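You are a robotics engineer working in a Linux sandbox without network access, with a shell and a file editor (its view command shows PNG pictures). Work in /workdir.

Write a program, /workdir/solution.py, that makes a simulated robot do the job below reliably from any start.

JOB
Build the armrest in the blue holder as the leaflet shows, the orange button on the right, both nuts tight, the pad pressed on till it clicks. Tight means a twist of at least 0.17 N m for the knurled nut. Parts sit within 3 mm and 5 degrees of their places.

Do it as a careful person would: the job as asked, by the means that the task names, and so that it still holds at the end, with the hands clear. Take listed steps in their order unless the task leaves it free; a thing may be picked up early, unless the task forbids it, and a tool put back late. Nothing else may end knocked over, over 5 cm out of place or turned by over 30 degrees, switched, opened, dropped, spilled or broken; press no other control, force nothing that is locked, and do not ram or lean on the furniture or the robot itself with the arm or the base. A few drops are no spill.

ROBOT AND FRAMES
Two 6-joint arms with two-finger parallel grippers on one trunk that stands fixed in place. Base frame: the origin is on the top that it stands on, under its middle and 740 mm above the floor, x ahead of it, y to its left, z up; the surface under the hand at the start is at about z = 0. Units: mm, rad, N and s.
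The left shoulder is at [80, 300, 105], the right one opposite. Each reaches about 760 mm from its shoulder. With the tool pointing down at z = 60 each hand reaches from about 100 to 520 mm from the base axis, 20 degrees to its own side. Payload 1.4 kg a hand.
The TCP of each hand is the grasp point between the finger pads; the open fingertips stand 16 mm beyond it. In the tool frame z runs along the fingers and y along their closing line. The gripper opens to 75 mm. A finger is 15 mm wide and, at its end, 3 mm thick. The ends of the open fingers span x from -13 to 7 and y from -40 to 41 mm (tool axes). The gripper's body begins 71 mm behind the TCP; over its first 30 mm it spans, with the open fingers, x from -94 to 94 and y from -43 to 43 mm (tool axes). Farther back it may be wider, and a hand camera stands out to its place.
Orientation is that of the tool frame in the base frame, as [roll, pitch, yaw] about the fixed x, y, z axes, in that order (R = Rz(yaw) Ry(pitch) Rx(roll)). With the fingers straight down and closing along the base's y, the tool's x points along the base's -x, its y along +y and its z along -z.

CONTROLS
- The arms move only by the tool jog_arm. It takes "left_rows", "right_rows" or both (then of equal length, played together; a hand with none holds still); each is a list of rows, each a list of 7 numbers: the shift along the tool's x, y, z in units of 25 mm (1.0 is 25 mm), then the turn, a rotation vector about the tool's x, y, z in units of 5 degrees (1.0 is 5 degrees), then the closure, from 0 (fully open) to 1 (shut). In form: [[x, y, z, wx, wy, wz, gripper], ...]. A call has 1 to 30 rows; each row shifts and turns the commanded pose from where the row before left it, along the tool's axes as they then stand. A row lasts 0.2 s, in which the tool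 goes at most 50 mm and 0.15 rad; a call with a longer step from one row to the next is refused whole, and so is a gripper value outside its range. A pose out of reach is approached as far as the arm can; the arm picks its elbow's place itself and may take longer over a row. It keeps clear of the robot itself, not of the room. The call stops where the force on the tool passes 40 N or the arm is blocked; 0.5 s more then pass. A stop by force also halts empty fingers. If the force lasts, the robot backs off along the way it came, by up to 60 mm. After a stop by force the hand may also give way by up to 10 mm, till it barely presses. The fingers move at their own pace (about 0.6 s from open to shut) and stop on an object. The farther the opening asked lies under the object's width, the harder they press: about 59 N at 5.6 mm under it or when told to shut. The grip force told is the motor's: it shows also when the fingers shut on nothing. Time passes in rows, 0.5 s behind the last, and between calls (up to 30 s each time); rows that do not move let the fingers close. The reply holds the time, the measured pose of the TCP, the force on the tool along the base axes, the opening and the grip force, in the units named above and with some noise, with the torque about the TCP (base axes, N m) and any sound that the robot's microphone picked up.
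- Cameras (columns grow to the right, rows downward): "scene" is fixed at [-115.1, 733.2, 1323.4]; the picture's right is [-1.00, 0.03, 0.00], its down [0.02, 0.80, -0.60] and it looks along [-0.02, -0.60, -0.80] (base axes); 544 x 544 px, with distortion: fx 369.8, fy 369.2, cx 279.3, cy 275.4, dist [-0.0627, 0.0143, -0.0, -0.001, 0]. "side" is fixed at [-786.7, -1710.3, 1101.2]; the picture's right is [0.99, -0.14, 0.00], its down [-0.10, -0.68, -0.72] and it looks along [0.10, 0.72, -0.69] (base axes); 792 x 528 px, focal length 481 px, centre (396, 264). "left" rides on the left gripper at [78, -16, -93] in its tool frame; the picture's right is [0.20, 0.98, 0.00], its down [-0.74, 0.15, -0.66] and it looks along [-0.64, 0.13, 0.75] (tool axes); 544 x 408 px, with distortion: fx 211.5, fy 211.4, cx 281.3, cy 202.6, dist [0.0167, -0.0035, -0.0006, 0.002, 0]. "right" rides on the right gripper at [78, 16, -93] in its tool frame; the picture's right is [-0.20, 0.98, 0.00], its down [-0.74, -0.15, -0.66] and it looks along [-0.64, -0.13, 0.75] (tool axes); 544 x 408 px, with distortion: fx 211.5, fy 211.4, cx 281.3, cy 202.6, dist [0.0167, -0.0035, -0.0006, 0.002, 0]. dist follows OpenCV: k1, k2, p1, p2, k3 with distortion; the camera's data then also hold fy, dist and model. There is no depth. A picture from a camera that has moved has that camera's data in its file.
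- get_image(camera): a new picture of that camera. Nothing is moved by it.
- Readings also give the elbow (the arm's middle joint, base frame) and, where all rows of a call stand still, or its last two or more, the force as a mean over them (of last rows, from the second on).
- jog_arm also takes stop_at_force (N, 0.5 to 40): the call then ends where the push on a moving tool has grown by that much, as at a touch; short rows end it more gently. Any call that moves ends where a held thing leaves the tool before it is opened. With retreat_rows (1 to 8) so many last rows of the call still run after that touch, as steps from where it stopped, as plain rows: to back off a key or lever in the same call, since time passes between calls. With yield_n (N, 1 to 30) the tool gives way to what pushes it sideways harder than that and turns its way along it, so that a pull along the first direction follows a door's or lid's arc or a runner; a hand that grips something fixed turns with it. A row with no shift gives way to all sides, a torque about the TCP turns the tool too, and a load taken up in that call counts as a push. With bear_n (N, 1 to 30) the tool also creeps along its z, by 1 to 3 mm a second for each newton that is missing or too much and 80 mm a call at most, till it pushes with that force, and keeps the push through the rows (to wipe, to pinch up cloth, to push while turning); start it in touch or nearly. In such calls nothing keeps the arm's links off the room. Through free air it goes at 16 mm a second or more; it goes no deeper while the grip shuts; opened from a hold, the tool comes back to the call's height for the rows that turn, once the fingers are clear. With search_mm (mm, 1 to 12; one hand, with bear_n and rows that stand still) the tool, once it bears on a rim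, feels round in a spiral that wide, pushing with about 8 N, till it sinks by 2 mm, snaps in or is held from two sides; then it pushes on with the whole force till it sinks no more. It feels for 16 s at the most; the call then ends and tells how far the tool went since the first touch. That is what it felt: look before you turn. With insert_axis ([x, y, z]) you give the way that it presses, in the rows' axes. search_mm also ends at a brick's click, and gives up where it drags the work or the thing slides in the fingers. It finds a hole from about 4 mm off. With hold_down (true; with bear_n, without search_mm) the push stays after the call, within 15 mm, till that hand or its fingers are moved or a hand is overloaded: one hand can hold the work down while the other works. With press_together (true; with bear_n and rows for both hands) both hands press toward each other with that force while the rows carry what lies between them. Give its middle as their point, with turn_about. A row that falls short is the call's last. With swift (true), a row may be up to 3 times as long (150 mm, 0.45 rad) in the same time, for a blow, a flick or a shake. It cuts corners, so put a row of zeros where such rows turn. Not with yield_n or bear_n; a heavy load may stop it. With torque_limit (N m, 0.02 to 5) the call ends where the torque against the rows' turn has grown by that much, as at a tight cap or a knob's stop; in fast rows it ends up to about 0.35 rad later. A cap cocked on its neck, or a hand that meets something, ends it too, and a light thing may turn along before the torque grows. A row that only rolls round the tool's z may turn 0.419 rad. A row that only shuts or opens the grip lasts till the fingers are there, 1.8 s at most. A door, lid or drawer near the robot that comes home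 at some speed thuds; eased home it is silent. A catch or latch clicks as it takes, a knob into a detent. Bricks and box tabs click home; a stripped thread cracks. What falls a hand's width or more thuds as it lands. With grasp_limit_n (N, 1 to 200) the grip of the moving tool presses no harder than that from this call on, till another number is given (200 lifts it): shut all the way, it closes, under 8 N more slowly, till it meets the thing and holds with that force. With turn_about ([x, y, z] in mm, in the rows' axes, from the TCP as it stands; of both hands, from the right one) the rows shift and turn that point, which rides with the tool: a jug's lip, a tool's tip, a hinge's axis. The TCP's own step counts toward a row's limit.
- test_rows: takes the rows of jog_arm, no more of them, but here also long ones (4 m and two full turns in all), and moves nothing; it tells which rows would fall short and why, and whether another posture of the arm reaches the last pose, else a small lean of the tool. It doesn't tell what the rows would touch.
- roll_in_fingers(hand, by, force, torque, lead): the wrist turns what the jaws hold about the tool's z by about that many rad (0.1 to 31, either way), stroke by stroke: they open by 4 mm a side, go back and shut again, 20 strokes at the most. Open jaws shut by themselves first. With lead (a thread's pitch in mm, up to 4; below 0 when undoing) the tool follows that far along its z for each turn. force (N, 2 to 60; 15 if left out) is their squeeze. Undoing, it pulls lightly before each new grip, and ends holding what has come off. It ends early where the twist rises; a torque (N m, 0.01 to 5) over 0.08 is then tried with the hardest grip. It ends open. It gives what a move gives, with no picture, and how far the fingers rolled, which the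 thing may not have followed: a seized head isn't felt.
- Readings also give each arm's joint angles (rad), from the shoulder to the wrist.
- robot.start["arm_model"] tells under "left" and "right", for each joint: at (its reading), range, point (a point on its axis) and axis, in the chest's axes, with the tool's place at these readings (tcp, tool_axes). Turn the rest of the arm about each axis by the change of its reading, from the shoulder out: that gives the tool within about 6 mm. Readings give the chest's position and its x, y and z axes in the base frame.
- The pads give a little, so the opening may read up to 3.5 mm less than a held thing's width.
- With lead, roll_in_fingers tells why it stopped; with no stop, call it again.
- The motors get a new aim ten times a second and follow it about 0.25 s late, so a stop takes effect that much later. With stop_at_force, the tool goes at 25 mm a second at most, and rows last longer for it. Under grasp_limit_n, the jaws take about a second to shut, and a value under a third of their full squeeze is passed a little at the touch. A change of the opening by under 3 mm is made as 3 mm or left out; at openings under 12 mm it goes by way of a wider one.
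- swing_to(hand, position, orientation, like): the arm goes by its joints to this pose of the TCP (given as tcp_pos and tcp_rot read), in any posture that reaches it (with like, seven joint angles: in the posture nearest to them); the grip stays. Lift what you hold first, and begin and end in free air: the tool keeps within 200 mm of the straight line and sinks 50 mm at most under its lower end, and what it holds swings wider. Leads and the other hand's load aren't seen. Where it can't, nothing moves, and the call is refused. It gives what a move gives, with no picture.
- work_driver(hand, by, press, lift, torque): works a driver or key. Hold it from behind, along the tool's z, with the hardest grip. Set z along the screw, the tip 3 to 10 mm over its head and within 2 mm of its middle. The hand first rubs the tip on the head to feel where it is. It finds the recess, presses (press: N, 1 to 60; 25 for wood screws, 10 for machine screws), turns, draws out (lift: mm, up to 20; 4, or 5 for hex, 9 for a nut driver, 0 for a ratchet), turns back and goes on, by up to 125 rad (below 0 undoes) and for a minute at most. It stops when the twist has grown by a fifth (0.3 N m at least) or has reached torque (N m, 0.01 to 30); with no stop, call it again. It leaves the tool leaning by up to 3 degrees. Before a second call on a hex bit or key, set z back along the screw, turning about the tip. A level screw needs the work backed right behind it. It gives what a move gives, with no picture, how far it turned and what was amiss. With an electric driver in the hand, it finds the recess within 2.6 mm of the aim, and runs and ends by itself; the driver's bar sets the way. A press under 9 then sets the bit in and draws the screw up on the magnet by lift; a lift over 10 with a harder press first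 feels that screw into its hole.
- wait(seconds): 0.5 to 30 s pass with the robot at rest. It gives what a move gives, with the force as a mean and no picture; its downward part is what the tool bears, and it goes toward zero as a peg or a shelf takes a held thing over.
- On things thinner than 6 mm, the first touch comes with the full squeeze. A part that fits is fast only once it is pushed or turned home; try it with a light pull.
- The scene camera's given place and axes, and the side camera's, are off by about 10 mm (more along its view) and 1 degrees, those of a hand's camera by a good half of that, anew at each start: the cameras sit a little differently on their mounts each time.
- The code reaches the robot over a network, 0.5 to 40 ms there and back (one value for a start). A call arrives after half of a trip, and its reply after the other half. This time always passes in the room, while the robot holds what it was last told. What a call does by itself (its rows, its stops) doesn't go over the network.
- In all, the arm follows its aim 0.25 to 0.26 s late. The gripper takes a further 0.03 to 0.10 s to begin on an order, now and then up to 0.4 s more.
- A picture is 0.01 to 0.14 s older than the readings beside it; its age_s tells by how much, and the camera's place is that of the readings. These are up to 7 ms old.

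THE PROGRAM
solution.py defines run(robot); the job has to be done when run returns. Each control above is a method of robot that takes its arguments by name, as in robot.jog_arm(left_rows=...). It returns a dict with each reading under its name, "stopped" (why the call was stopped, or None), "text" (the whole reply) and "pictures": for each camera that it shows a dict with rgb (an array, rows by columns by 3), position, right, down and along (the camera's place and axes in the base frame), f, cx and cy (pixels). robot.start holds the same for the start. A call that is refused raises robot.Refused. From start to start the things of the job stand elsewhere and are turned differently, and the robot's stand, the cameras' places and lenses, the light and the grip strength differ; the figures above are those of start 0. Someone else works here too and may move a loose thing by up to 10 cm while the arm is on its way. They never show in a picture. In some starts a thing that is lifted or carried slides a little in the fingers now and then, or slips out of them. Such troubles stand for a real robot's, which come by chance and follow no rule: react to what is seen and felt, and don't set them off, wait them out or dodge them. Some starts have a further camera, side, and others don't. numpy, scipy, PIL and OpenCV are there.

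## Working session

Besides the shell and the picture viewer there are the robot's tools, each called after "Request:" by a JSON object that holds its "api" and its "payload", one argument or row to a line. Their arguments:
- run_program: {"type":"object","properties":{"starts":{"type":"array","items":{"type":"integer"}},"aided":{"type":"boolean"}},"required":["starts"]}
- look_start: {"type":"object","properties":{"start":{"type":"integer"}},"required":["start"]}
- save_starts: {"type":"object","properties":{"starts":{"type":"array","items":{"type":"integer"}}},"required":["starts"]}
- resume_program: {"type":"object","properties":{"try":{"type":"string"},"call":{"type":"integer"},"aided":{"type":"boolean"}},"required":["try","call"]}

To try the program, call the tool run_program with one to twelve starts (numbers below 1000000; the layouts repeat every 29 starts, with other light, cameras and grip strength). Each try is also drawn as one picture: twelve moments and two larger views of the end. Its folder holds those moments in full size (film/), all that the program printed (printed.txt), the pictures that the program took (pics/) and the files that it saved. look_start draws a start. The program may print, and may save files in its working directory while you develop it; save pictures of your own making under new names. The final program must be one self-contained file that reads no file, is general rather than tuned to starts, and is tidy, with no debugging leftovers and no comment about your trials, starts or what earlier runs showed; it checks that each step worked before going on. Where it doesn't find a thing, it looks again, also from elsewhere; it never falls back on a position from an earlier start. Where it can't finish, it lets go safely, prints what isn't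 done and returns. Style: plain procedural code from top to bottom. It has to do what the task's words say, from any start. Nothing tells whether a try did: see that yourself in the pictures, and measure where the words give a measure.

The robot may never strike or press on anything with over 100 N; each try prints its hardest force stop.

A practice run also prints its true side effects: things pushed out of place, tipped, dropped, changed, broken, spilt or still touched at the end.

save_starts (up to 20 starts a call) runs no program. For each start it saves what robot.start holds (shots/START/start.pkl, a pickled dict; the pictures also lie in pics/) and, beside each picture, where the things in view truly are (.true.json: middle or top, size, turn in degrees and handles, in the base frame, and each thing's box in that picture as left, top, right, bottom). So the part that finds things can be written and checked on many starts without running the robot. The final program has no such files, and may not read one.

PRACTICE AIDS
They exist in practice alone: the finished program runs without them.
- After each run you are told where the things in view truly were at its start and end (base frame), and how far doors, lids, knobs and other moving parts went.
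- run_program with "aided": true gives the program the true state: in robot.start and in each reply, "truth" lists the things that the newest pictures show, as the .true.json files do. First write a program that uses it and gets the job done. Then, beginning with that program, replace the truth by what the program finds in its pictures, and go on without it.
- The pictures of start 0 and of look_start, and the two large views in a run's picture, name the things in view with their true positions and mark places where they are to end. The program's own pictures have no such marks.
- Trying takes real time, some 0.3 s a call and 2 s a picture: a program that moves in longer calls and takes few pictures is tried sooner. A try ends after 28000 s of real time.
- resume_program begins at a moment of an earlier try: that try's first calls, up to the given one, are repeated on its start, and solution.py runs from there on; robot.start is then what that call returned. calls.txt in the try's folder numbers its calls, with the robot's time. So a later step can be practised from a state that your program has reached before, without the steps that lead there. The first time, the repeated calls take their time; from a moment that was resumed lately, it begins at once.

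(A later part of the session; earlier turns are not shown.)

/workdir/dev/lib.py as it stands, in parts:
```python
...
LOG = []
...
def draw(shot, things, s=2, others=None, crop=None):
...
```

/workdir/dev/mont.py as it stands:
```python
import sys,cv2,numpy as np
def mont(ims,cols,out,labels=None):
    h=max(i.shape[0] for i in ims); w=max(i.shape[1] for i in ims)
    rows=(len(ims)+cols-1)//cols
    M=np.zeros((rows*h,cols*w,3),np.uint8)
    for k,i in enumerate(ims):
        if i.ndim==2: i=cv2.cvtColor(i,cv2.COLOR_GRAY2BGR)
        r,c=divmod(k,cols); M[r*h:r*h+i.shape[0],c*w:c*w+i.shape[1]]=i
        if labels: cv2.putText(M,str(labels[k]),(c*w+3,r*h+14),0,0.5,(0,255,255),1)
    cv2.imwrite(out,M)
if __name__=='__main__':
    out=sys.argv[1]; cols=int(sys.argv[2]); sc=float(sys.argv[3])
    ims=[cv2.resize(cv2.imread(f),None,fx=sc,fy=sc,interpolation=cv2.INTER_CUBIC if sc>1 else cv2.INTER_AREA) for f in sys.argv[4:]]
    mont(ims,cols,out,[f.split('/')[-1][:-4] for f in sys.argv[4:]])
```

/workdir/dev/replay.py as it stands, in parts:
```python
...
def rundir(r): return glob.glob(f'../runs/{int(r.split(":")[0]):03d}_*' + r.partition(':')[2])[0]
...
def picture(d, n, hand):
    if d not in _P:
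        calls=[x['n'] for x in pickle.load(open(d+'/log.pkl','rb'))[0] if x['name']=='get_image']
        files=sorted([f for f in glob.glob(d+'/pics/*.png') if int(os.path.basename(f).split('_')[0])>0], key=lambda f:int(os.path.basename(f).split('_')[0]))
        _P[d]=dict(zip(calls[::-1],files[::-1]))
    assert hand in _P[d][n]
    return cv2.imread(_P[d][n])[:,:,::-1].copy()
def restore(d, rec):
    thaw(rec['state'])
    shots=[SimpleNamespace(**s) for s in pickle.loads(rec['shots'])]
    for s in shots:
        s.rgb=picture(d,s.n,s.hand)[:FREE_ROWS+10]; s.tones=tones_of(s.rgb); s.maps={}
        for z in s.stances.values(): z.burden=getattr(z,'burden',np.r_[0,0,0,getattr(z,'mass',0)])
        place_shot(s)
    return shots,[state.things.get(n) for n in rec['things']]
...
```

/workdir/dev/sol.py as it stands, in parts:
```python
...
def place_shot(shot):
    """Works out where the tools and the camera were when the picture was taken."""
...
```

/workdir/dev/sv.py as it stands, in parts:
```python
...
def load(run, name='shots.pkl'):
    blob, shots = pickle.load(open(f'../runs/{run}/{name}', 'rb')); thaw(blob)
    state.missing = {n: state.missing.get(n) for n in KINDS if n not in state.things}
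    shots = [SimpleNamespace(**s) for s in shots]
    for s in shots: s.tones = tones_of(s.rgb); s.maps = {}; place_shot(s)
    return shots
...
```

Request:
{"api": "run_program", "payload": {
  "starts": [150,170,172,120,129,167,175,176]
}}

```text
start 150: the program ran to its end; ended at 1440 s after 798 calls; force stops 0; side effects: none; picture: runs/049_start150/film.png
truly, at the start (base frame, mm): arm bracket middle [511.0, 195.0, 83.0], turned 37.0 degrees; guide sleeve middle [167.0, 369.0, 20.0], turned 74.0 degrees; arm column middle [221.0, 478.0, 80.0], turned -171.0 degrees; height button middle [344.0, 0.0, 19.0], turned -101.0 degrees; head cover middle [330.0, -146.0, 13.0], turned -89.0 degrees; knurled nut middle [162.0, -109.0, 6.0], turned 157.0 degrees; knurled nut middle [63.0, -97.0, 6.0], turned -57.0 degrees; arm pad middle [433.0, -129.0, 16.0], turned -79.0 degrees; column stand middle [246.0, 423.0, 16.0], turned -95.0 degrees; leaflet middle [605.0, -180.0, 133.0], turned -90.0 degrees; fittings board middle [256.0, -130.0, 6.0], turned -90.0 degrees
truly, at the end (base frame, mm): arm bracket middle [334.0, 100.0, 95.0], turned -90.0 degrees; guide sleeve middle [276.0, 100.0, 80.0], turned -90.0 degrees; arm column middle [276.0, 100.0, 168.0], turned -91.0 degrees; height button middle [275.0, 53.0, 198.0], turned -158.0 degrees; head cover middle [276.0, 101.0, 211.0], turned -90.0 degrees; arm pad middle [276.0, 101.0, 233.0], turned -90.0 degrees; column stand middle [246.0, 423.0, 16.0], turned -95.0 degrees; fittings board middle [256.0, -130.0, 6.0], turned -90.0 degrees
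SOUND 795 heard: snap / ALL DONE
done 9 calls 798 cpu 218 MB 487

start 170: the program ran to its end; ended at 5762 s after 4608 calls; force stops 0; side effects: none; picture: runs/049_start170/film.png
truly, at the start (base frame, mm): arm bracket middle [432.0, 18.0, 83.0], turned -71.0 degrees; guide sleeve middle [284.0, 189.0, 20.0], turned 117.0 degrees; arm column middle [181.0, 157.0, 68.0], turned -123.0 degrees; height button middle [185.0, -299.0, 19.0], turned 37.0 degrees; head cover middle [329.0, -356.0, 13.0], turned -91.0 degrees; arm pad middle [427.0, -362.0, 16.0], turned -95.0 degrees; column stand middle [366.0, 200.0, 16.0], turned -90.0 degrees; fittings board middle [256.0, -330.0, 6.0], turned -90.0 degrees; leaflet middle [605.0, -397.0, 133.0], turned -95.0 degrees
truly, at the end (base frame, mm): arm bracket middle [335.0, -100.0, 95.0], turned -90.0 degrees; guide sleeve middle [277.0, -100.0, 80.0], turned 90.0 degrees; arm column middle [277.0, -100.0, 168.0], turned -89.0 degrees; height button middle [278.0, -147.0, 198.0], turned -134.0 degrees; head cover middle [277.0, -101.0, 211.0], turned -89.0 degrees; arm pad middle [157.0, -118.0, 16.0], turned -82.0 degrees; fittings board middle [256.0, -330.0, 6.0], turned -90.0 degrees; column stand middle [366.0, 200.0, 16.0], turned -90.0 degrees
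 onto the cover. / pad does not go onto the cover. / pad does not go onto the cover. / pad does not go onto the cover. / pad does not go onto the cover. / pad does not go onto the cover. / pad does not go onto the cover. / pad does not go onto the cover. / pad does not go onto the cover. / pad does not go onto the cover. / pad does not go onto the cover. / pad does not go onto the cover. / pad does not go onto the cover. / pad does not go onto the cover. / pad does not go onto the cover. / pad does not go onto the cover. / pad does not go onto the cover. / pad does not go onto the cover. / raise Trouble(f"the {step.name} could not be fitted") / <run_path>.Trouble: the pad could not be fitted
done 8 calls 4608 cpu 904 MB 483

start 172: the program ran to its end; ended at 1526 s after 816 calls; force stops 0; side effects: none; picture: runs/049_start172/film.png
truly, at the start (base frame, mm): arm bracket middle [311.0, 241.0, 83.0], turned -63.0 degrees; guide sleeve middle [221.0, 419.0, 20.0], turned 126.0 degrees; arm column middle [548.0, 284.0, 68.0], turned -29.0 degrees; height button middle [125.0, -40.0, 19.0], turned 172.0 degrees; head cover middle [337.0, -140.0, 13.0], turned -94.0 degrees; arm pad middle [430.0, -115.0, 16.0], turned -84.0 degrees; column stand middle [480.0, 313.0, 16.0], turned -100.0 degrees; leaflet middle [586.0, -223.0, 133.0], turned -90.0 degrees; fittings board middle [256.0, -130.0, 6.0], turned -90.0 degrees
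truly, at the end (base frame, mm): arm bracket middle [334.0, 100.0, 95.0], turned -91.0 degrees; guide sleeve middle [276.0, 100.0, 80.0], turned 90.0 degrees; arm column middle [276.0, 101.0, 168.0], turned -91.0 degrees; height button middle [275.0, 54.0, 198.0], turned 114.0 degrees; head cover middle [276.0, 101.0, 211.0], turned -92.0 degrees; arm pad middle [276.0, 101.0, 233.0], turned -92.0 degrees; fittings board middle [256.0, -130.0, 6.0], turned -90.0 degrees; column stand middle [480.0, 313.0, 16.0], turned -100.0 degrees
column does not go onto the bracket. / SOUND 813 heard: snap / ALL DONE
done 9 calls 816 cpu 250 MB 501

start 120: the program ran to its end; ended at 1642 s after 830 calls; force stops 0; side effects: none; picture: runs/049_start120/film.png
truly, at the start (base frame, mm): arm bracket middle [195.0, 69.0, 83.0], turned -157.0 degrees; guide sleeve middle [221.0, 286.0, 20.0], turned -147.0 degrees; arm column middle [568.0, 52.0, 68.0], turned 59.0 degrees; button spring middle [432.0, -86.0, 6.0], turned -20.0 degrees; head cover middle [349.0, -266.0, 13.0], turned 87.0 degrees; knurled nut middle [373.0, -139.0, 6.0], turned -45.0 degrees; knurled nut middle [259.0, -371.0, 11.0], turned 15.0 degrees; arm pad middle [437.0, -283.0, 16.0], turned 90.0 degrees; fittings board middle [242.0, -261.0, 6.0], turned -85.0 degrees; leaflet middle [615.0, -390.0, 133.0], turned -90.0 degrees; column stand middle [475.0, 100.0, 16.0], turned -53.0 degrees
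truly, at the end (base frame, mm): arm bracket middle [334.0, -50.0, 95.0], turned -90.0 degrees; guide sleeve middle [276.0, -50.0, 80.0], turned 90.0 degrees; arm column middle [276.0, -50.0, 168.0], turned -90.0 degrees; head cover middle [276.0, -50.0, 211.0], turned 90.0 degrees; knurled nut middle [276.0, 25.0, 229.0], turned 88.0 degrees; arm pad middle [276.0, -50.0, 233.0], turned 90.0 degrees; fittings board middle [242.0, -261.0, 6.0], turned -85.0 degrees
STOP 226 stopped in row 7 (right hand): the held thing left the tool;  / column has slipped out of the fingers. / SOUND 827 heard: snap / ALL DONE
done 9 calls 830 cpu 244 MB 573

start 129: the program ran to its end; ended at 1558 s after 831 calls; force stops 0; side effects: none; picture: runs/049_start129/film.png
truly, at the start (base frame, mm): arm bracket middle [467.0, 136.0, 83.0], turned 167.0 degrees; guide sleeve middle [202.0, 196.0, 20.0], turned -27.0 degrees; arm column middle [564.0, 459.0, 18.0], turned -41.0 degrees; height button middle [395.0, 41.0, 19.0], turned 173.0 degrees; head cover middle [288.0, -124.0, 13.0], turned -99.0 degrees; arm pad middle [423.0, -124.0, 16.0], turned 88.0 degrees; column stand middle [443.0, 355.0, 16.0], turned -63.0 degrees; leaflet middle [591.0, -157.0, 133.0], turned -91.0 degrees; fittings board middle [166.0, -45.0, 6.0], turned -112.0 degrees
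truly, at the end (base frame, mm): arm bracket middle [335.0, 100.0, 95.0], turned -91.0 degrees; guide sleeve middle [276.0, 100.0, 80.0], turned -90.0 degrees; arm column middle [276.0, 100.0, 168.0], turned -91.0 degrees; height button middle [276.0, 53.0, 198.0], turned -155.0 degrees; head cover middle [277.0, 101.0, 211.0], turned -91.0 degrees; arm pad middle [277.0, 101.0, 233.0], turned 89.0 degrees; column stand middle [443.0, 355.0, 16.0], turned -63.0 degrees
first nut is not where it was. / SOUND 828 heard: snap / ALL DONE
done 9 calls 831 cpu 277 MB 468

start 167: the program ran to its end; ended at 1382 s after 723 calls; force stops 0; side effects: none; picture: runs/049_start167/film.png
truly, at the start (base frame, mm): arm bracket middle [476.0, 57.0, 83.0], turned 71.0 degrees; guide sleeve middle [276.0, 117.0, 20.0], turned -148.0 degrees; arm column middle [437.0, 303.0, 68.0], turned -98.0 degrees; height button middle [255.0, -138.0, 19.0], turned 89.0 degrees; head cover middle [150.0, -46.0, 13.0], turned 79.0 degrees; arm pad middle [430.0, -223.0, 16.0], turned -93.0 degrees; column stand middle [366.0, 300.0, 16.0], turned -90.0 degrees; fittings board middle [313.0, -281.0, 6.0], turned -93.0 degrees; leaflet middle [596.0, -283.0, 133.0], turned -91.0 degrees
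truly, at the end (base frame, mm): arm bracket middle [335.0, 0.0, 95.0], turned -91.0 degrees; guide sleeve middle [276.0, 0.0, 80.0], turned -90.0 degrees; arm column middle [276.0, 1.0, 168.0], turned -92.0 degrees; height button middle [275.0, -46.0, 198.0], turned 60.0 degrees; head cover middle [276.0, 0.0, 211.0], turned 88.0 degrees; arm pad middle [276.0, 0.0, 233.0], turned 88.0 degrees; fittings board middle [313.0, -281.0, 6.0], turned -93.0 degrees; column stand middle [366.0, 300.0, 16.0], turned -90.0 degrees
SOUND 720 heard: snap / ALL DONE
done 9 calls 723 cpu 207 MB 501

start 175: the program ran to its end; ended at 1491 s after 785 calls; force stops 0; side effects: none; picture: runs/049_start175/film.png
truly, at the start (base frame, mm): arm bracket middle [228.0, 346.0, 83.0], turned 124.0 degrees; guide sleeve middle [259.0, 172.0, 20.0], turned 137.0 degrees; arm column middle [442.0, 8.0, 68.0], turned -101.0 degrees; height button middle [282.0, -87.0, 19.0], turned -18.0 degrees; head cover middle [345.0, -235.0, 13.0], turned -100.0 degrees; knurled nut middle [165.0, -157.0, 6.0], turned -122.0 degrees; knurled nut middle [165.0, -273.0, 6.0], turned -65.0 degrees; arm pad middle [449.0, -210.0, 16.0], turned -95.0 degrees; column stand middle [366.0, 300.0, 16.0], turned -90.0 degrees; fittings board middle [256.0, -230.0, 6.0], turned -90.0 degrees; leaflet middle [607.0, -246.0, 133.0], turned -91.0 degrees
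truly, at the end (base frame, mm): arm bracket middle [335.0, 0.0, 95.0], turned -91.0 degrees; guide sleeve middle [276.0, 0.0, 80.0], turned 90.0 degrees; arm column middle [276.0, 0.0, 168.0], turned -91.0 degrees; height button middle [275.0, -47.0, 198.0], turned 60.0 degrees; head cover middle [277.0, 0.0, 211.0], turned -91.0 degrees; knurled nut middle [278.0, 75.0, 229.0], turned 170.0 degrees; knurled nut middle [275.0, -75.0, 229.0], turned 10.0 degrees; arm pad middle [277.0, 0.0, 233.0], turned -91.0 degrees; column stand middle [366.0, 300.0, 16.0], turned -90.0 degrees; fittings board middle [256.0, -230.0, 6.0], turned -90.0 degrees
button is not where it was. / SOUND 782 heard: snap / ALL DONE
done 9 calls 785 cpu 218 MB 467

start 176: the program ran to its end; ended at 1657 s after 873 calls; force stops 0; side effects: none; picture: runs/049_start176/film.png
truly, at the start (base frame, mm): arm bracket middle [142.0, 99.0, 83.0], turned 84.0 degrees; guide sleeve middle [214.0, -6.0, 20.0], turned -132.0 degrees; arm column middle [227.0, 330.0, 18.0], turned -83.0 degrees; height button middle [346.0, -211.0, 19.0], turned -42.0 degrees; head cover middle [432.0, 52.0, 13.0], turned 74.0 degrees; arm pad middle [412.0, -389.0, 16.0], turned -96.0 degrees; column stand middle [346.0, 246.0, 16.0], turned -52.0 degrees; leaflet middle [592.0, -404.0, 133.0], turned -94.0 degrees; fittings board middle [202.0, -211.0, 6.0], turned -90.0 degrees
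truly, at the end (base frame, mm): arm bracket middle [334.0, -100.0, 95.0], turned -89.0 degrees; guide sleeve middle [275.0, -101.0, 80.0], turned -89.0 degrees; arm column middle [276.0, -100.0, 168.0], turned -89.0 degrees; head cover middle [276.0, -100.0, 211.0], turned 91.0 degrees; arm pad middle [276.0, -100.0, 233.0], turned 91.0 degrees; fittings board middle [202.0, -211.0, 6.0], turned -90.0 degrees; column stand middle [346.0, 246.0, 16.0], turned -52.0 degrees
Trying again: no hand can take the spring to its seat. / SHORT 765 out of reach, approached as far as the arm can: row 1 (row 1 / SOUND 870 heard: snap / ALL DONE
done 9 calls 873 cpu 258 MB 575
```

```bash
cd /workdir/dev && export OPENBLAS_NUM_THREADS=1 && grep -n "checkpoint" ../runs/049_start170/log.txt | head -24; sed -n '/checkpoint cover_held/,$p' ../runs/049_start170/log.txt | grep -v "^  stroke" | head -130 | cut -c1-170
```

```text
2:== checkpoint survey call 77 t 168.9 cpu 84
9:== checkpoint bracket_held call 93 t 213.7 cpu 92
20:== checkpoint bracket call 117 t 235.7 cpu 96
27:== checkpoint sleeve_held call 133 t 271.2 cpu 102
38:== checkpoint sleeve call 162 t 299.3 cpu 105
55:== checkpoint column_held call 198 t 371.9 cpu 121
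65:== checkpoint column call 228 t 413.5 cpu 132
82:== checkpoint button_held call 269 t 513.5 cpu 150
88:== checkpoint button call 287 t 538.2 cpu 155
96:== checkpoint spring_held call 307 t 581.1 cpu 164
110:== checkpoint spring call 345 t 613.1 cpu 170
128:== checkpoint cover_held call 414 t 779.4 cpu 196
139:== checkpoint cover call 443 t 808.4 cpu 203
147:== checkpoint first nut_held call 458 t 847.9 cpu 214
154:== checkpoint first nut_loose call 478 t 871.7 cpu 216
184:== checkpoint first nut call 605 t 1135.6 cpu 218
201:== checkpoint second nut_held call 653 t 1243.8 cpu 243
209:== checkpoint second nut_loose call 674 t 1271.0 cpu 247
230:== checkpoint second nut call 766 t 1498.1 cpu 249
245:== checkpoint pad_held call 805 t 1587.3 cpu 260
278:== checkpoint pad_held call 908 t 1804.3 cpu 297
340:== checkpoint pad_held call 1086 t 1999.9 cpu 332
401:== checkpoint pad_held call 1256 t 2189.7 cpu 372
458:== checkpoint pad_held call 1422 t 2375.9 cpu 396
== checkpoint cover_held call 414 t 779.4 cpu 196
  in hand 0.9 [ 0.03 -0.27  0.09  0.22  0.02  0.03] 416
  guide cover [ -1.9  -3.2 -44.2  -0.5   0.2  -0.3] [[0.86, 0.94], [0.58, 0.87]] 420
  guide cover [  0.4  -0.5 -40.2  -0.3   2.    0.4] [[0.74, 0.77], [0.79, 0.85]] 423
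  guide cover [  0.5   0.6 -36.6   0.1   0.8   0.3] [[0.66, 0.76], [0.78, 0.88]] 426
  guide cover [  0.5  -0.8 -30.8  -0.8  -1.2  -0.3] [[0.81, 0.65], [0.54, 0.88]] 429
  guide cover [  0.6  -0.2 -18.2   0.   -2.1   0.1] [[0.89, 0.91], [0.49, 0.9]] 432
  in hand 0.9 [ 0.06 -0.07 -0.07 -0.02 -0.    0.07] 435
  guide cover [  0.4   0.6 -19.5   0.1  -0.3  -0.1] [[0.9, 0.9], [0.47, 0.91]] 435
  guide cover [ 0.4  0.6 -0.2  0.  -0.9 -0.1] [[0.85, 0.89], [0.57, 0.79]] 438
  seated cover [-0.2  -0.52 -0.59] [  0.85 916.49]
== checkpoint cover call 443 t 808.4 cpu 203
  first nut  207  | [ 218 -460    4] y-146 t0 c0.61 s0.83 m0.51 | [ 218 -460    4] y122 t0 c0.58 s0.81 m0.47 | [ 218 -460    6] y137 t31L c0.52 s0.46 m0.20
  inspect first nut right 3 [ 217.72 -460.17    3.96] 0 False 0.83
move first nut right 8.5 21.8 None [-0.64  0.   -0.77]
  pick first nut [  0.84 119.63] [ 1.3   0.09  1.08 -0.    0.02 -0.02] 452
  pick first nut [  0.82 137.3 ] [ 1.39  0.43  2.23  0.   -0.03 -0.07] 454
  width 21.4 [-0.33  0.85 -0.89 -0.    0.    0.  ]
  in hand 0.97 [-0.69 -0.27  0.25  0.54 -0.24 -0.45] 458
== checkpoint first nut_held call 458 t 847.9 cpu 214
  in hand 0.95 [-0.07 -0.19  0.31  0.16  0.85 -0.13] 460
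  guide first nut [  2.3  -0.1 -17.8   1.   -0.2  -0.4] [[0.94, 0.85], [0.82, 0.81]] 464
  guide first nut [ 1.4  0.5 -8.8  0.4 -0.2  0.9] [[0.9, 0.91], [0.79, 0.83]] 467
  guide first nut [ 0.2 -0.2 -9.6  0.4  0.1  0.8] [[0.88, 0.92], [0.8, 0.82]] 470
  guide first nut [ 0.1  0.5  0.1  0.9 -0.2  0.3] [[0.9, 0.89], [0.85, 0.52]] 473
  seated first nut [-0.12  0.05 -0.04] [  0.87 199.93]
== checkpoint first nut_loose call 478 t 871.7 cpu 216
== checkpoint first nut call 605 t 1135.6 cpu 218
  second nut 221  | [ 210 -387    4] y38 t0 c0.71 s0.80 m0.57 | [ 210 -387    4] y59 t0 c0.69 s0.81 m0.56 | [ 212 -386    8] y-166 t33L c0.58 s0.47 m0.23
  inspect second nut right 3 [ 210.36 -387.1     3.65] 0 False 0.8
move second nut right 8.8 21.8 [166.25 -29.25  -0.1 ] [-0.  0. -1.]
  pick second nut [  0.82 135.36] [ 0.27 -0.8   0.02 -0.02  0.01 -0.09] 614
  pick second nut [  0.81 156.96] [-0.08 -1.83 -0.19  0.01 -0.01 -0.09] 616
  width 21.4 [ 0.06 -0.1  -0.34 -0.   -0.   -0.  ]
  in hand 0.81 [-0.38 -0.52  0.24 -0.11  2.27  0.  ] 623
  in hand 0.84 [ 0.08  0.16 -0.01 -0.54 -0.22  0.02] 627
  on table [-0.32 -0.26  1.84  0.    0.01  0.  ]
  second nut 234  | [166 -31   4] y-173 t0 c0.64 s0.84 m0.54 | [166 -31   4] y-131 t0 c0.61 s0.84 m0.52 | [164 -28   8] y9 t39L c0.60 s0.44 m0.22
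  inspect second nut right 3 [166.32 -30.89   4.24] 0 False 0.84
move second nut left 7.7 21.8 None [-0.57  0.   -0.82]
  pick second nut [  0.89 104.04] [ 0.51 -2.76  2.1   0.34  0.17  1.8 ] 644
  pick second nut [  0.81 119.91] [ 0.27 -3.02  2.05  0.35  0.17  1.79] 646
  width 21.8 [-0.75  1.08 -0.48  0.01 -0.    0.  ]
  in hand 0.92 [ 0.5   0.33  0.63 -0.06  1.54  0.06] 653
== checkpoint second nut_held call 653 t 1243.8 cpu 243
  in hand 0.81 [-0.34  0.02  0.53 -0.08 -0.2   0.02] 655
  in hand 0.72 [-0.18  0.15  0.26 -0.44 -0.19  0.33] 660
  guide second nut [  1.3   1.8 -15.   -0.7   0.8  -0.5] [[0.89, 0.9], [0.83, 0.91]] 660
  guide second nut [  1.5  -1.2 -11.   -1.2   0.2  -3.1] [[0.91, 0.96], [0.9, 0.85]] 663
  guide second nut [ 0.6  0.4 -9.2 -1.   0.2 -3.3] [[0.89, 0.95], [0.9, 0.86]] 666
  guide second nut [ 0.2  0.   0.2 -1.2  0.6 -2.9] [[0.88, 0.91], [0.94, 0.0]] 669
  seated second nut [-1.01  0.02 -0.51] [  0.86 259.96]
== checkpoint second nut_loose call 674 t 1271.0 cpu 247
== checkpoint second nut call 766 t 1498.1 cpu 249
  inspect pad right 3 [ 438.27 -344.84   15.48] 0 False 0.93
move pad right 7.1 58.0 [134.03 -45.02   0.  ] [-0.  0. -1.]
  pick pad [  0.97 439.87] [-0.67  0.59  0.05 -0.05 -0.01 -0.01] 775
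  pick pad [  0.96 353.08] [-1.04  0.72 -0.03 -0.14  0.   -0.07] 777
  width 57.6 [ 0.07 -1.37 -0.2  -0.    0.   -0.  ]
  in hand 0.95 [-0.   -0.   -0.38  0.05  0.26  0.28] 781
  in hand 0.95 [-0.   -0.01 -0.03 -0.    0.   -0.  ] 784
  on table [ 0.3  -0.87 -0.68  0.   -0.   -0.01]
  inspect pad right 3 [133.81 -44.01  16.05] 0 False 0.9
move pad left 3.7 58.0 None [-0.64  0.   -0.77]
  pick pad [  0.77 407.33] [ 0.44  0.45  0.68 -0.02 -0.02  0.14] 799
  pick pad [  0.88 370.39] [ 0.17 -0.32  0.84  0.11 -0.04 -0.14] 801
  width 57.6 [-0.12  0.83  0.69 -0.    0.   -0.  ]
  in hand 0.78 [-1.1  -0.08  0.72  0.15 -0.18  0.02] 805
== checkpoint pad_held call 805 t 1587.3 cpu 260
  in hand 0.79 [ 0.04 -0.08  0.04  0.18  0.08 -0.12] 807
  in hand 0.74 [-0.05  0.4   0.2  -0.17  0.15 -0.21] 814
  guide pad [  1.4  -0.2 -26.    0.1   0.2  -0.3] [[0.76, 0.07, 0.75], [0.0, 0.94, 0.73]] 814
  in hand 0.85 [ 0.19 -0.1   0.18 -0.02  0.17  0.13] 817
  guide pad [ -6.6   3.  -19.8   1.    0.6  -0.8] [[0.75, 0.7], [0.0, 0.72]] 817
  in hand 0.86 [ 0.01 -0.16 -0.11  0.16 -0.02 -0.02] 820
  guide pad [ -1.5   2.  -23.7   1.5   0.3   0.4] [[0.79, 0.93], [0.0, 0.67]] 820
  in hand 0.85 [ 0.02 -0.01  0.01  0.03  0.03 -0.04] 823
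  guide pad [  1.   -0.4 -18.9   0.6  -1.3   0.1] [[0.78, 0.8], [0.0, 0.64]] 823
  in hand 0.82 [ 0.05  0.04  0.01 -0.07  0.02  0.03] 826
  guide pad [ 0.3  0.7 -7.4 -1.2 -0.4  0.3] [[0.85, 0.68], [0.0, 0.76]] 826
  in hand 0.85 [-0.04  0.   -0.04  0.1  -0.01 -0.11] 829
  guide pad [-0.8  1.5 -3.2  0.9  0.8  0.4] [[0.8, 0.91], [0.0, 0.74]] 829
  in hand 0.85 [ 0.03 -0.01  0.07  0.05  0.06 -0.05] 832
  guide pad [-1.4  1.2 -2.3  0.8  0.6  0.2] [[0.8, 0.92], [0.0, 0.76]] 832
  in hand 0.85 [ 0.02  0.   -0.03 -0.05 -0.01  0.04] 835
  guide pad [-0.6  2.2 -2.9  0.8  0.2  0.3] [[0.8, 0.92], [0.0, 0.76]] 835
  seated pad [-2.24  0.15  3.38] [  0.47 699.91]
  seated pad [-1.83  1.09  3.85] [   0.37 1436.83]
  seated pad [-0.34  0.07  0.89] [   0.24 1689.58]
  pad        283  | [269 -79 239] y-88 t0 c0.51 s0.62 m0.31 | [264 -78 240] y92 t0 c0.49 s0.63 m0.31 | [ 254 -143  252] y-88 t91L c0.39 s0.35 m0.12
  pad        286  | [250 -92 249] y-89 t0L c0.56 s0.42 m0.23 | [ 254 -100  253] y-88 t90 c0.54 s0.44 m0.20 | [259 -90 239] y-88 t0 c0.59 s0.72 m0.13
Trying again: the pad is not where it was.
   SOUND 879 heard: thud
  pad        291  | [ 189 -103   29] y-90 t4L c0.31 s0.87 m0.27 | [ 182 -161   15] y-90 t0 c0.24 s0.53 m0.12 | [ 252 -113   33] y-140 t91L c0.38 s0.24 m0.02
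  pad        294  | [ 181 -102   16] y91 t0 c0.51 s0.86 m0.44 | [ 181 -102   16] y91 t0 c0.50 s0.86 m0.43 | [ 174 -103   19] y91 t88L c0.46 s0.58 m0.23
  inspect pad right 3 [ 181.4  -102.21   15.9 ] 0 False 0.86
move pad left 4.0 58.0 None [-0.64  0.   -0.77]
  pick pad [  0.84 404.74] [-1.04  0.75  0.17  0.18 -0.04  0.01] 900
  pick pad [  0.83 390.25] [-1.46  0.29  0.74  0.2  -0.07 -0.05] 902
  width 57.6 [ 0.51  0.05  0.33  0.   -0.    0.  ]
  in hand 0.76 [-0.01  0.11 -0.27 -0.34  0.05 -0.06] 908
== checkpoint pad_held call 908 t 1804.3 cpu 297
  in hand 0.82 [-0.02  0.01  0.01 -0.05 -0.03  0.07] 910
  guide pad [  3.9  -0.5 -28.4  -0.2   0.3   1.1] [[0.75, 0.95, 0.97], [0.0, 0.93, 0.9]] 916
  guide pad [ -0.5   0.7 -20.4  -0.5   0.2  -0.1] [[0.79, 0.96], [0.0, 0.92]] 919
  guide pad [ -0.9   1.2 -15.7  -0.1   0.8  -0.1] [[0.81, 0.96], [0.0, 0.94]] 922
  guide pad [ -1.6   1.4 -26.4  -0.2   1.   -0.2] [[0.82, 0.97], [0.0, 0.94]] 925
  guide pad [  1.2  -0.5 -17.5  -1.1   0.3  -0. ] [[0.83, 0.94], [0.0, 0.95]] 928
  guide pad [ -0.8   1.  -23.6  -0.5   1.   -0.2] [[0.83, 0.96], [0.0, 0.95]] 931
  guide pad [  0.4   1.2 -16.2  -0.2   0.5  -0.1] [[0.82, 0.94], [0.0, 0.96]] 934
  guide pad [  0.6   2.1 -16.    0.1   0.8   0.1] [[0.81, 0.94], [0.0, 0.96]] 937
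  guide pad [  0.6   1.9 -26.5   0.1   0.6  -0. ] [[0.81, 0.96], [0.0, 0.94]] 940
  guide pad [ -0.4  -0.1 -16.7  -0.7   0.9   0.1] [[0.83, 0.93], [0.0, 0.95]] 943
  guide pad [ -1.1   3.6 -16.   -0.2   0.4   0.3] [[0.83, 0.95], [0.0, 0.96]] 946
Trying again: the pad does not go onto the cover.
  in hand 0.83 [ 0.07  0.1   0.03 -0.16  0.03  0.07] 948
  in hand 0.83 [ 0.04 -0.16 -0.01  0.05  0.01  0.11] 951
  guide pad [  2.3  -0.4 -29.3   0.5  -0.2   0.4] [[0.79, 0.97, 0.94], [0.0, 0.94, 0.86]] 957
  guide pad [ -0.1  -0.4 -19.8  -0.2  -0.6   0. ] [[0.83, 0.83], [0.0, 0.88]] 960
  guide pad [ -0.2  -0.3 -15.1   0.2  -0.1   0. ] [[0.83, 0.84], [0.0, 0.89]] 963
  guide pad [ -0.4   0.  -15.3   0.4   0.   -0.2] [[0.83, 0.83], [0.0, 0.89]] 966
  guide pad [ -1.8  -0.7 -27.2   0.6   0.4  -0.5] [[0.83, 0.92], [0.0, 0.89]] 969
  guide pad [  0.7  -0.7 -16.8  -0.4  -0.8   0.1] [[0.85, 0.83], [0.0, 0.88]] 972
  guide pad [  0.8  -0.1 -15.3   0.1  -0.4   0.1] [[0.83, 0.84], [0.0, 0.89]] 975
  guide pad [  0.4   0.2 -16.    0.7   0.2  -0. ] [[0.83, 0.87], [0.0, 0.9]] 978
  guide pad [ -0.6  -0.6 -26.5   0.8   0.4  -0.3] [[0.82, 0.9], [0.0, 0.9]] 981
  guide pad [  0.5  -0.9 -19.4  -0.2  -0.5   0.1] [[0.84, 0.83], [0.0, 0.89]] 984
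  guide pad [  1.1  -0.4 -15.6   0.   -0.2   0.2] [[0.84, 0.86], [0.0, 0.91]] 987
  guide pad [  1.2   0.1 -15.9   0.5   0.    0.1] [[0.83, 0.87], [0.0, 0.91]] 990
Trying again: the pad does not go onto the cover.
```

View /workdir/runs/049_start170/film.png

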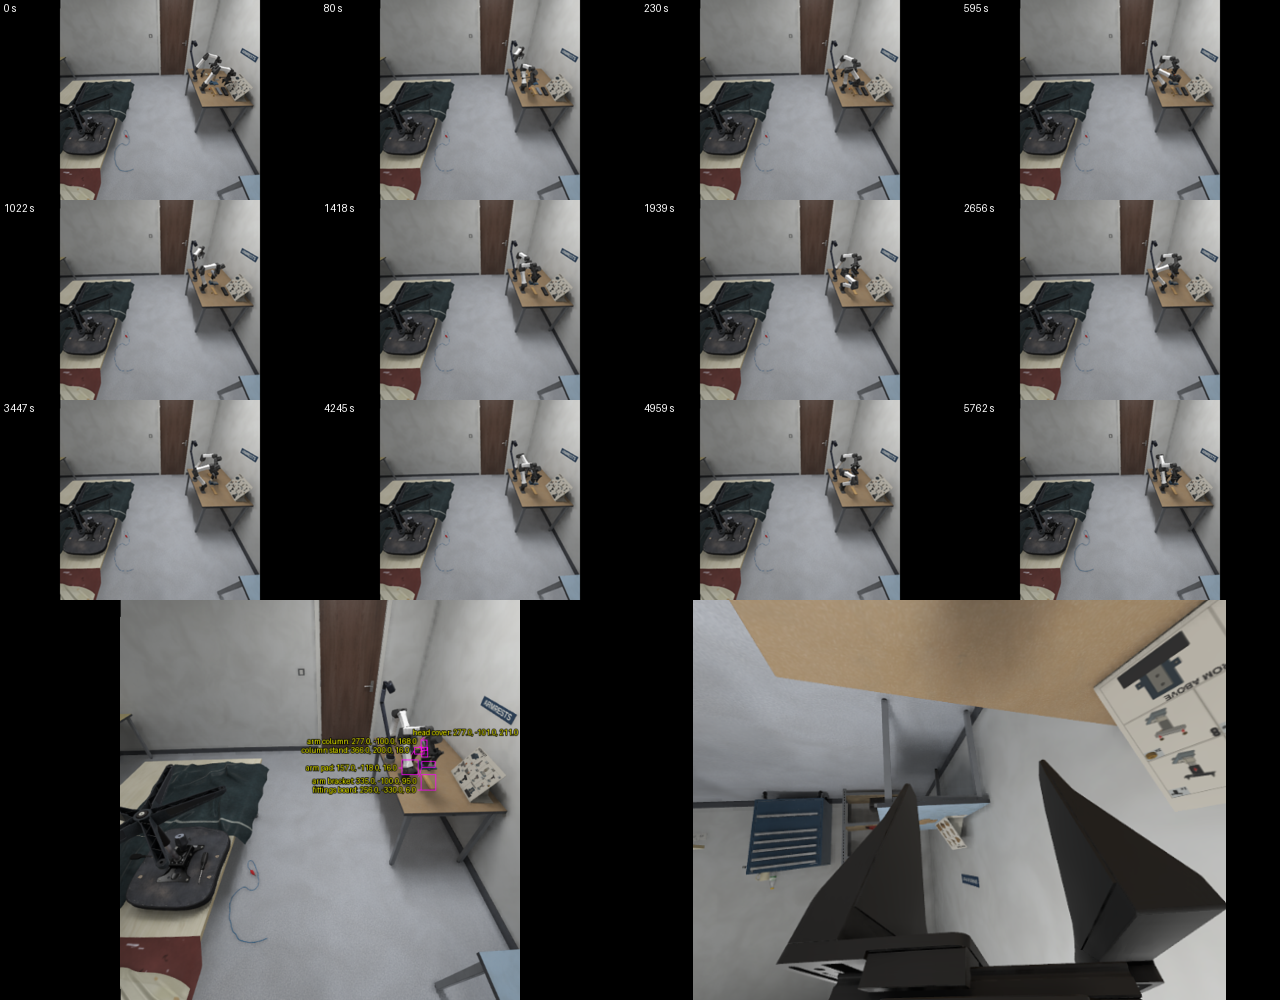

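```bash
cd /workdir/dev && export OPENBLAS_NUM_THREADS=1 && python replay.py 49:170 814 826 902
```

```text
Traceback (most recent call last):
  File "/workdir/dev/replay.py", line 27, in <module>
    rec=[f for f in F if f['n']==int(n.rstrip('br'))][-1]
        ~~~~~~~~~~~~~~~~~~~~~~~~~~~~~~~~~~~~~~~~~~~~~^^^^
IndexError: list index out of range
```

View /workdir/view/a.png

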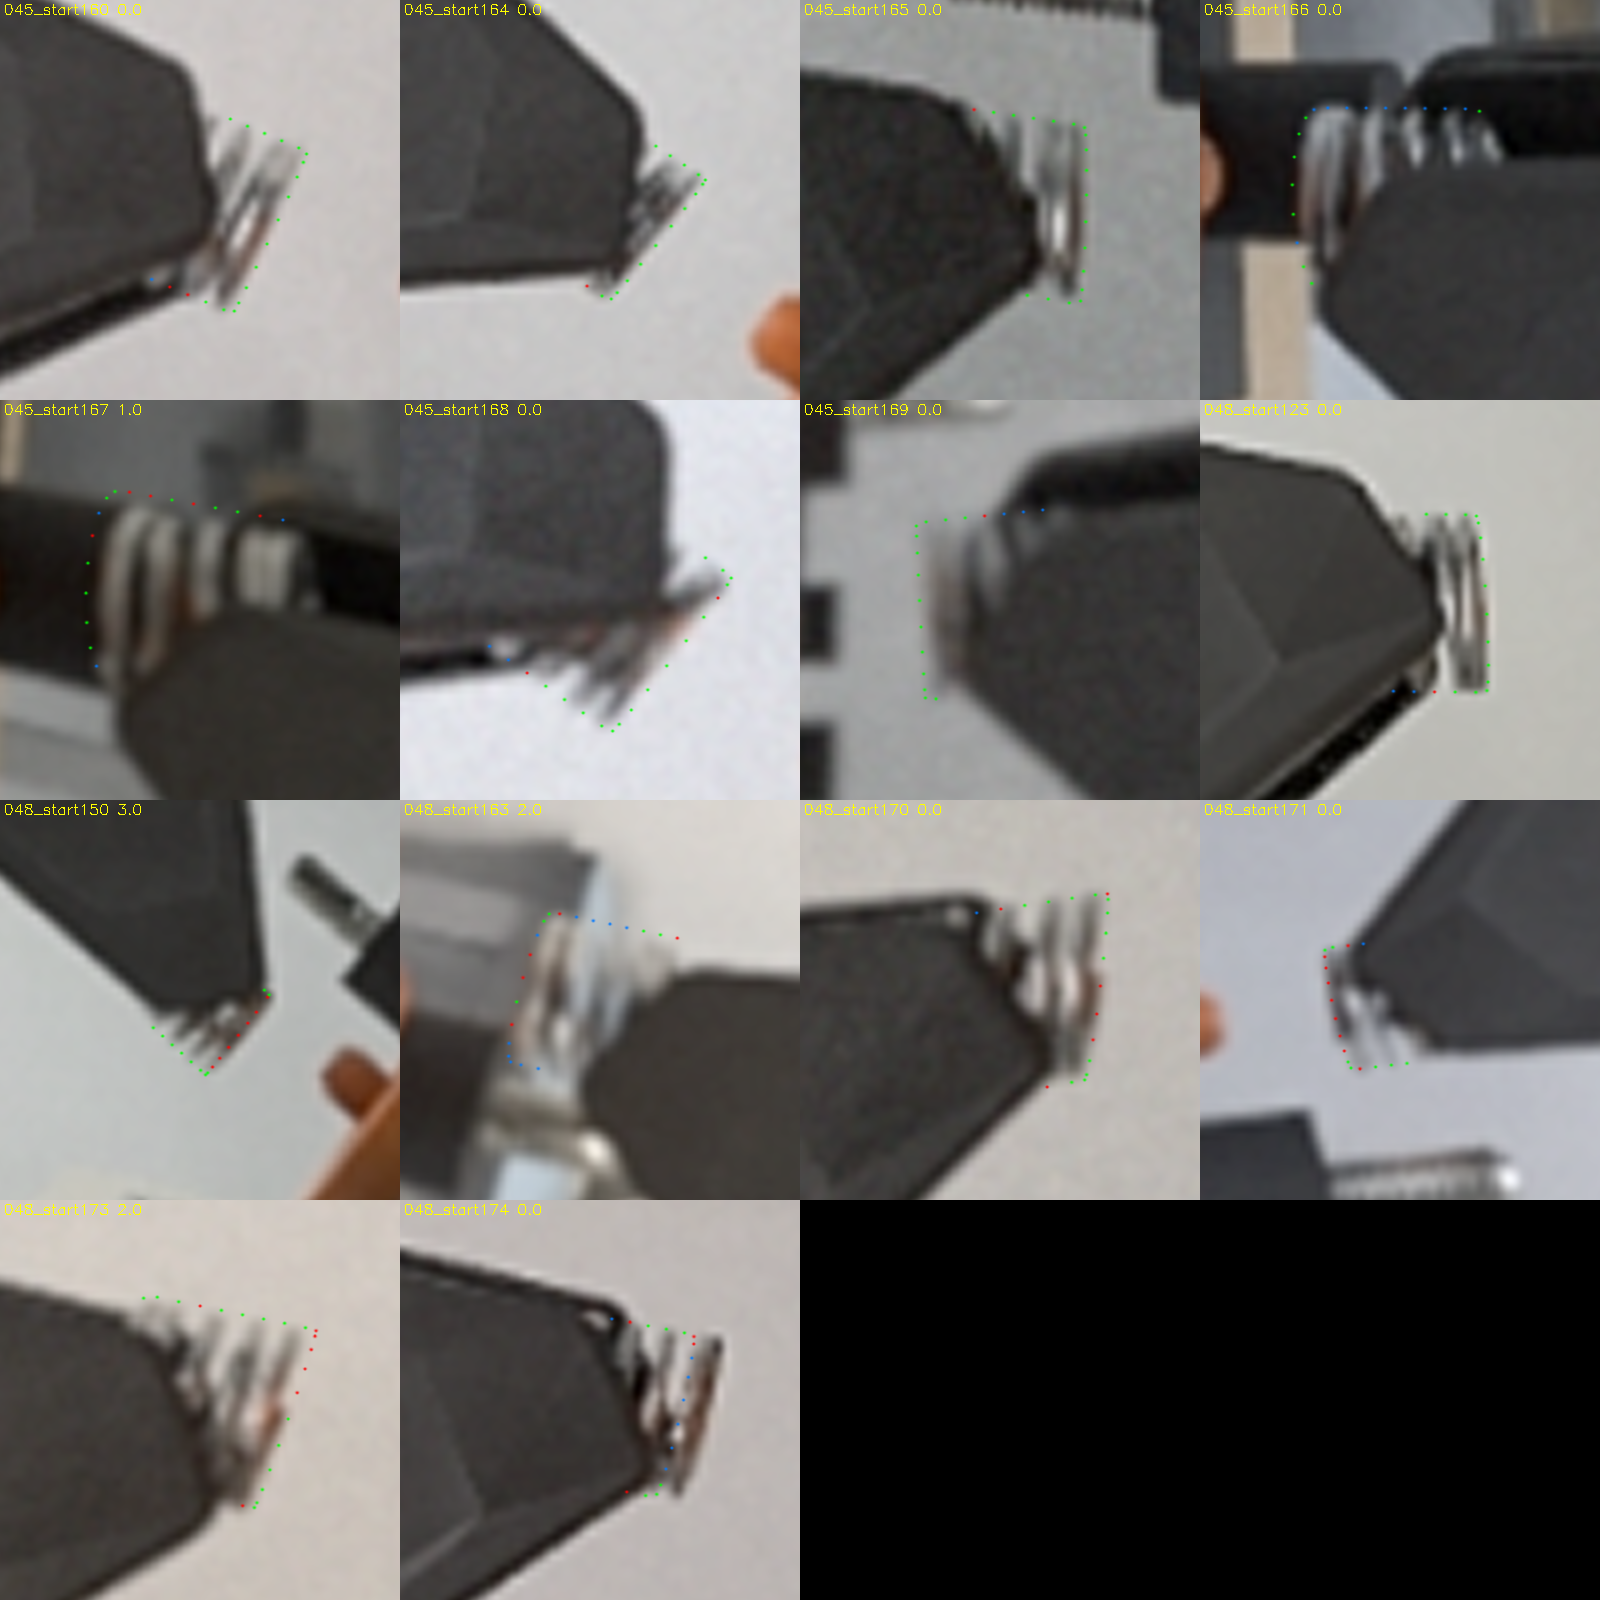

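```bash
cd /workdir/dev && export OPENBLAS_NUM_THREADS=1 && cat > t7.py <<'E'
import sys
A=sys.argv; sys.argv=['x']; __name__='m'; exec(open('replay.py').read())
d=rundir('49:170'); LOG,F=pickle.load(open(d+'/log.pkl','rb'))
print([(e['n'], e['kw']['camera']) for e in LOG if e['name']=='get_image' and 805<e['n']<820], [f['n'] for f in F if 805<f['n']<830])
ims=[];lab=[]
for n in (812, 814): ims.append(cv2.resize(picture(d,n,'right')[:285,:,::-1],None,fx=1.75,fy=1.75)); lab.append(str(n))
for n in (817, 826, 900):
    rec=[f for f in F if f['n']==n][-1]; shots,things=restore(d,rec)
    for t,p in zip(things,rec['after']): t.pose=p
    for h,x in rec['drift'].items(): shots[-1].stances[h].drift=x
    for s in shots: place_shot(s); ims.append(draw(s,things,s=1.75)); lab.append(f'{n} {s.hand}')
mont(ims,2,'../view/a.png',lab)
E
python t7.py
```

```text
[(807, 'left'), (809, 'left'), (812, 'right'), (814, 'right'), (816, 'left'), (817, 'right'), (819, 'left')] [807, 817, 817, 817, 817, 820, 820, 820, 820, 823, 823, 823, 823, 826, 826, 826, 826, 829, 829, 829, 829]
```

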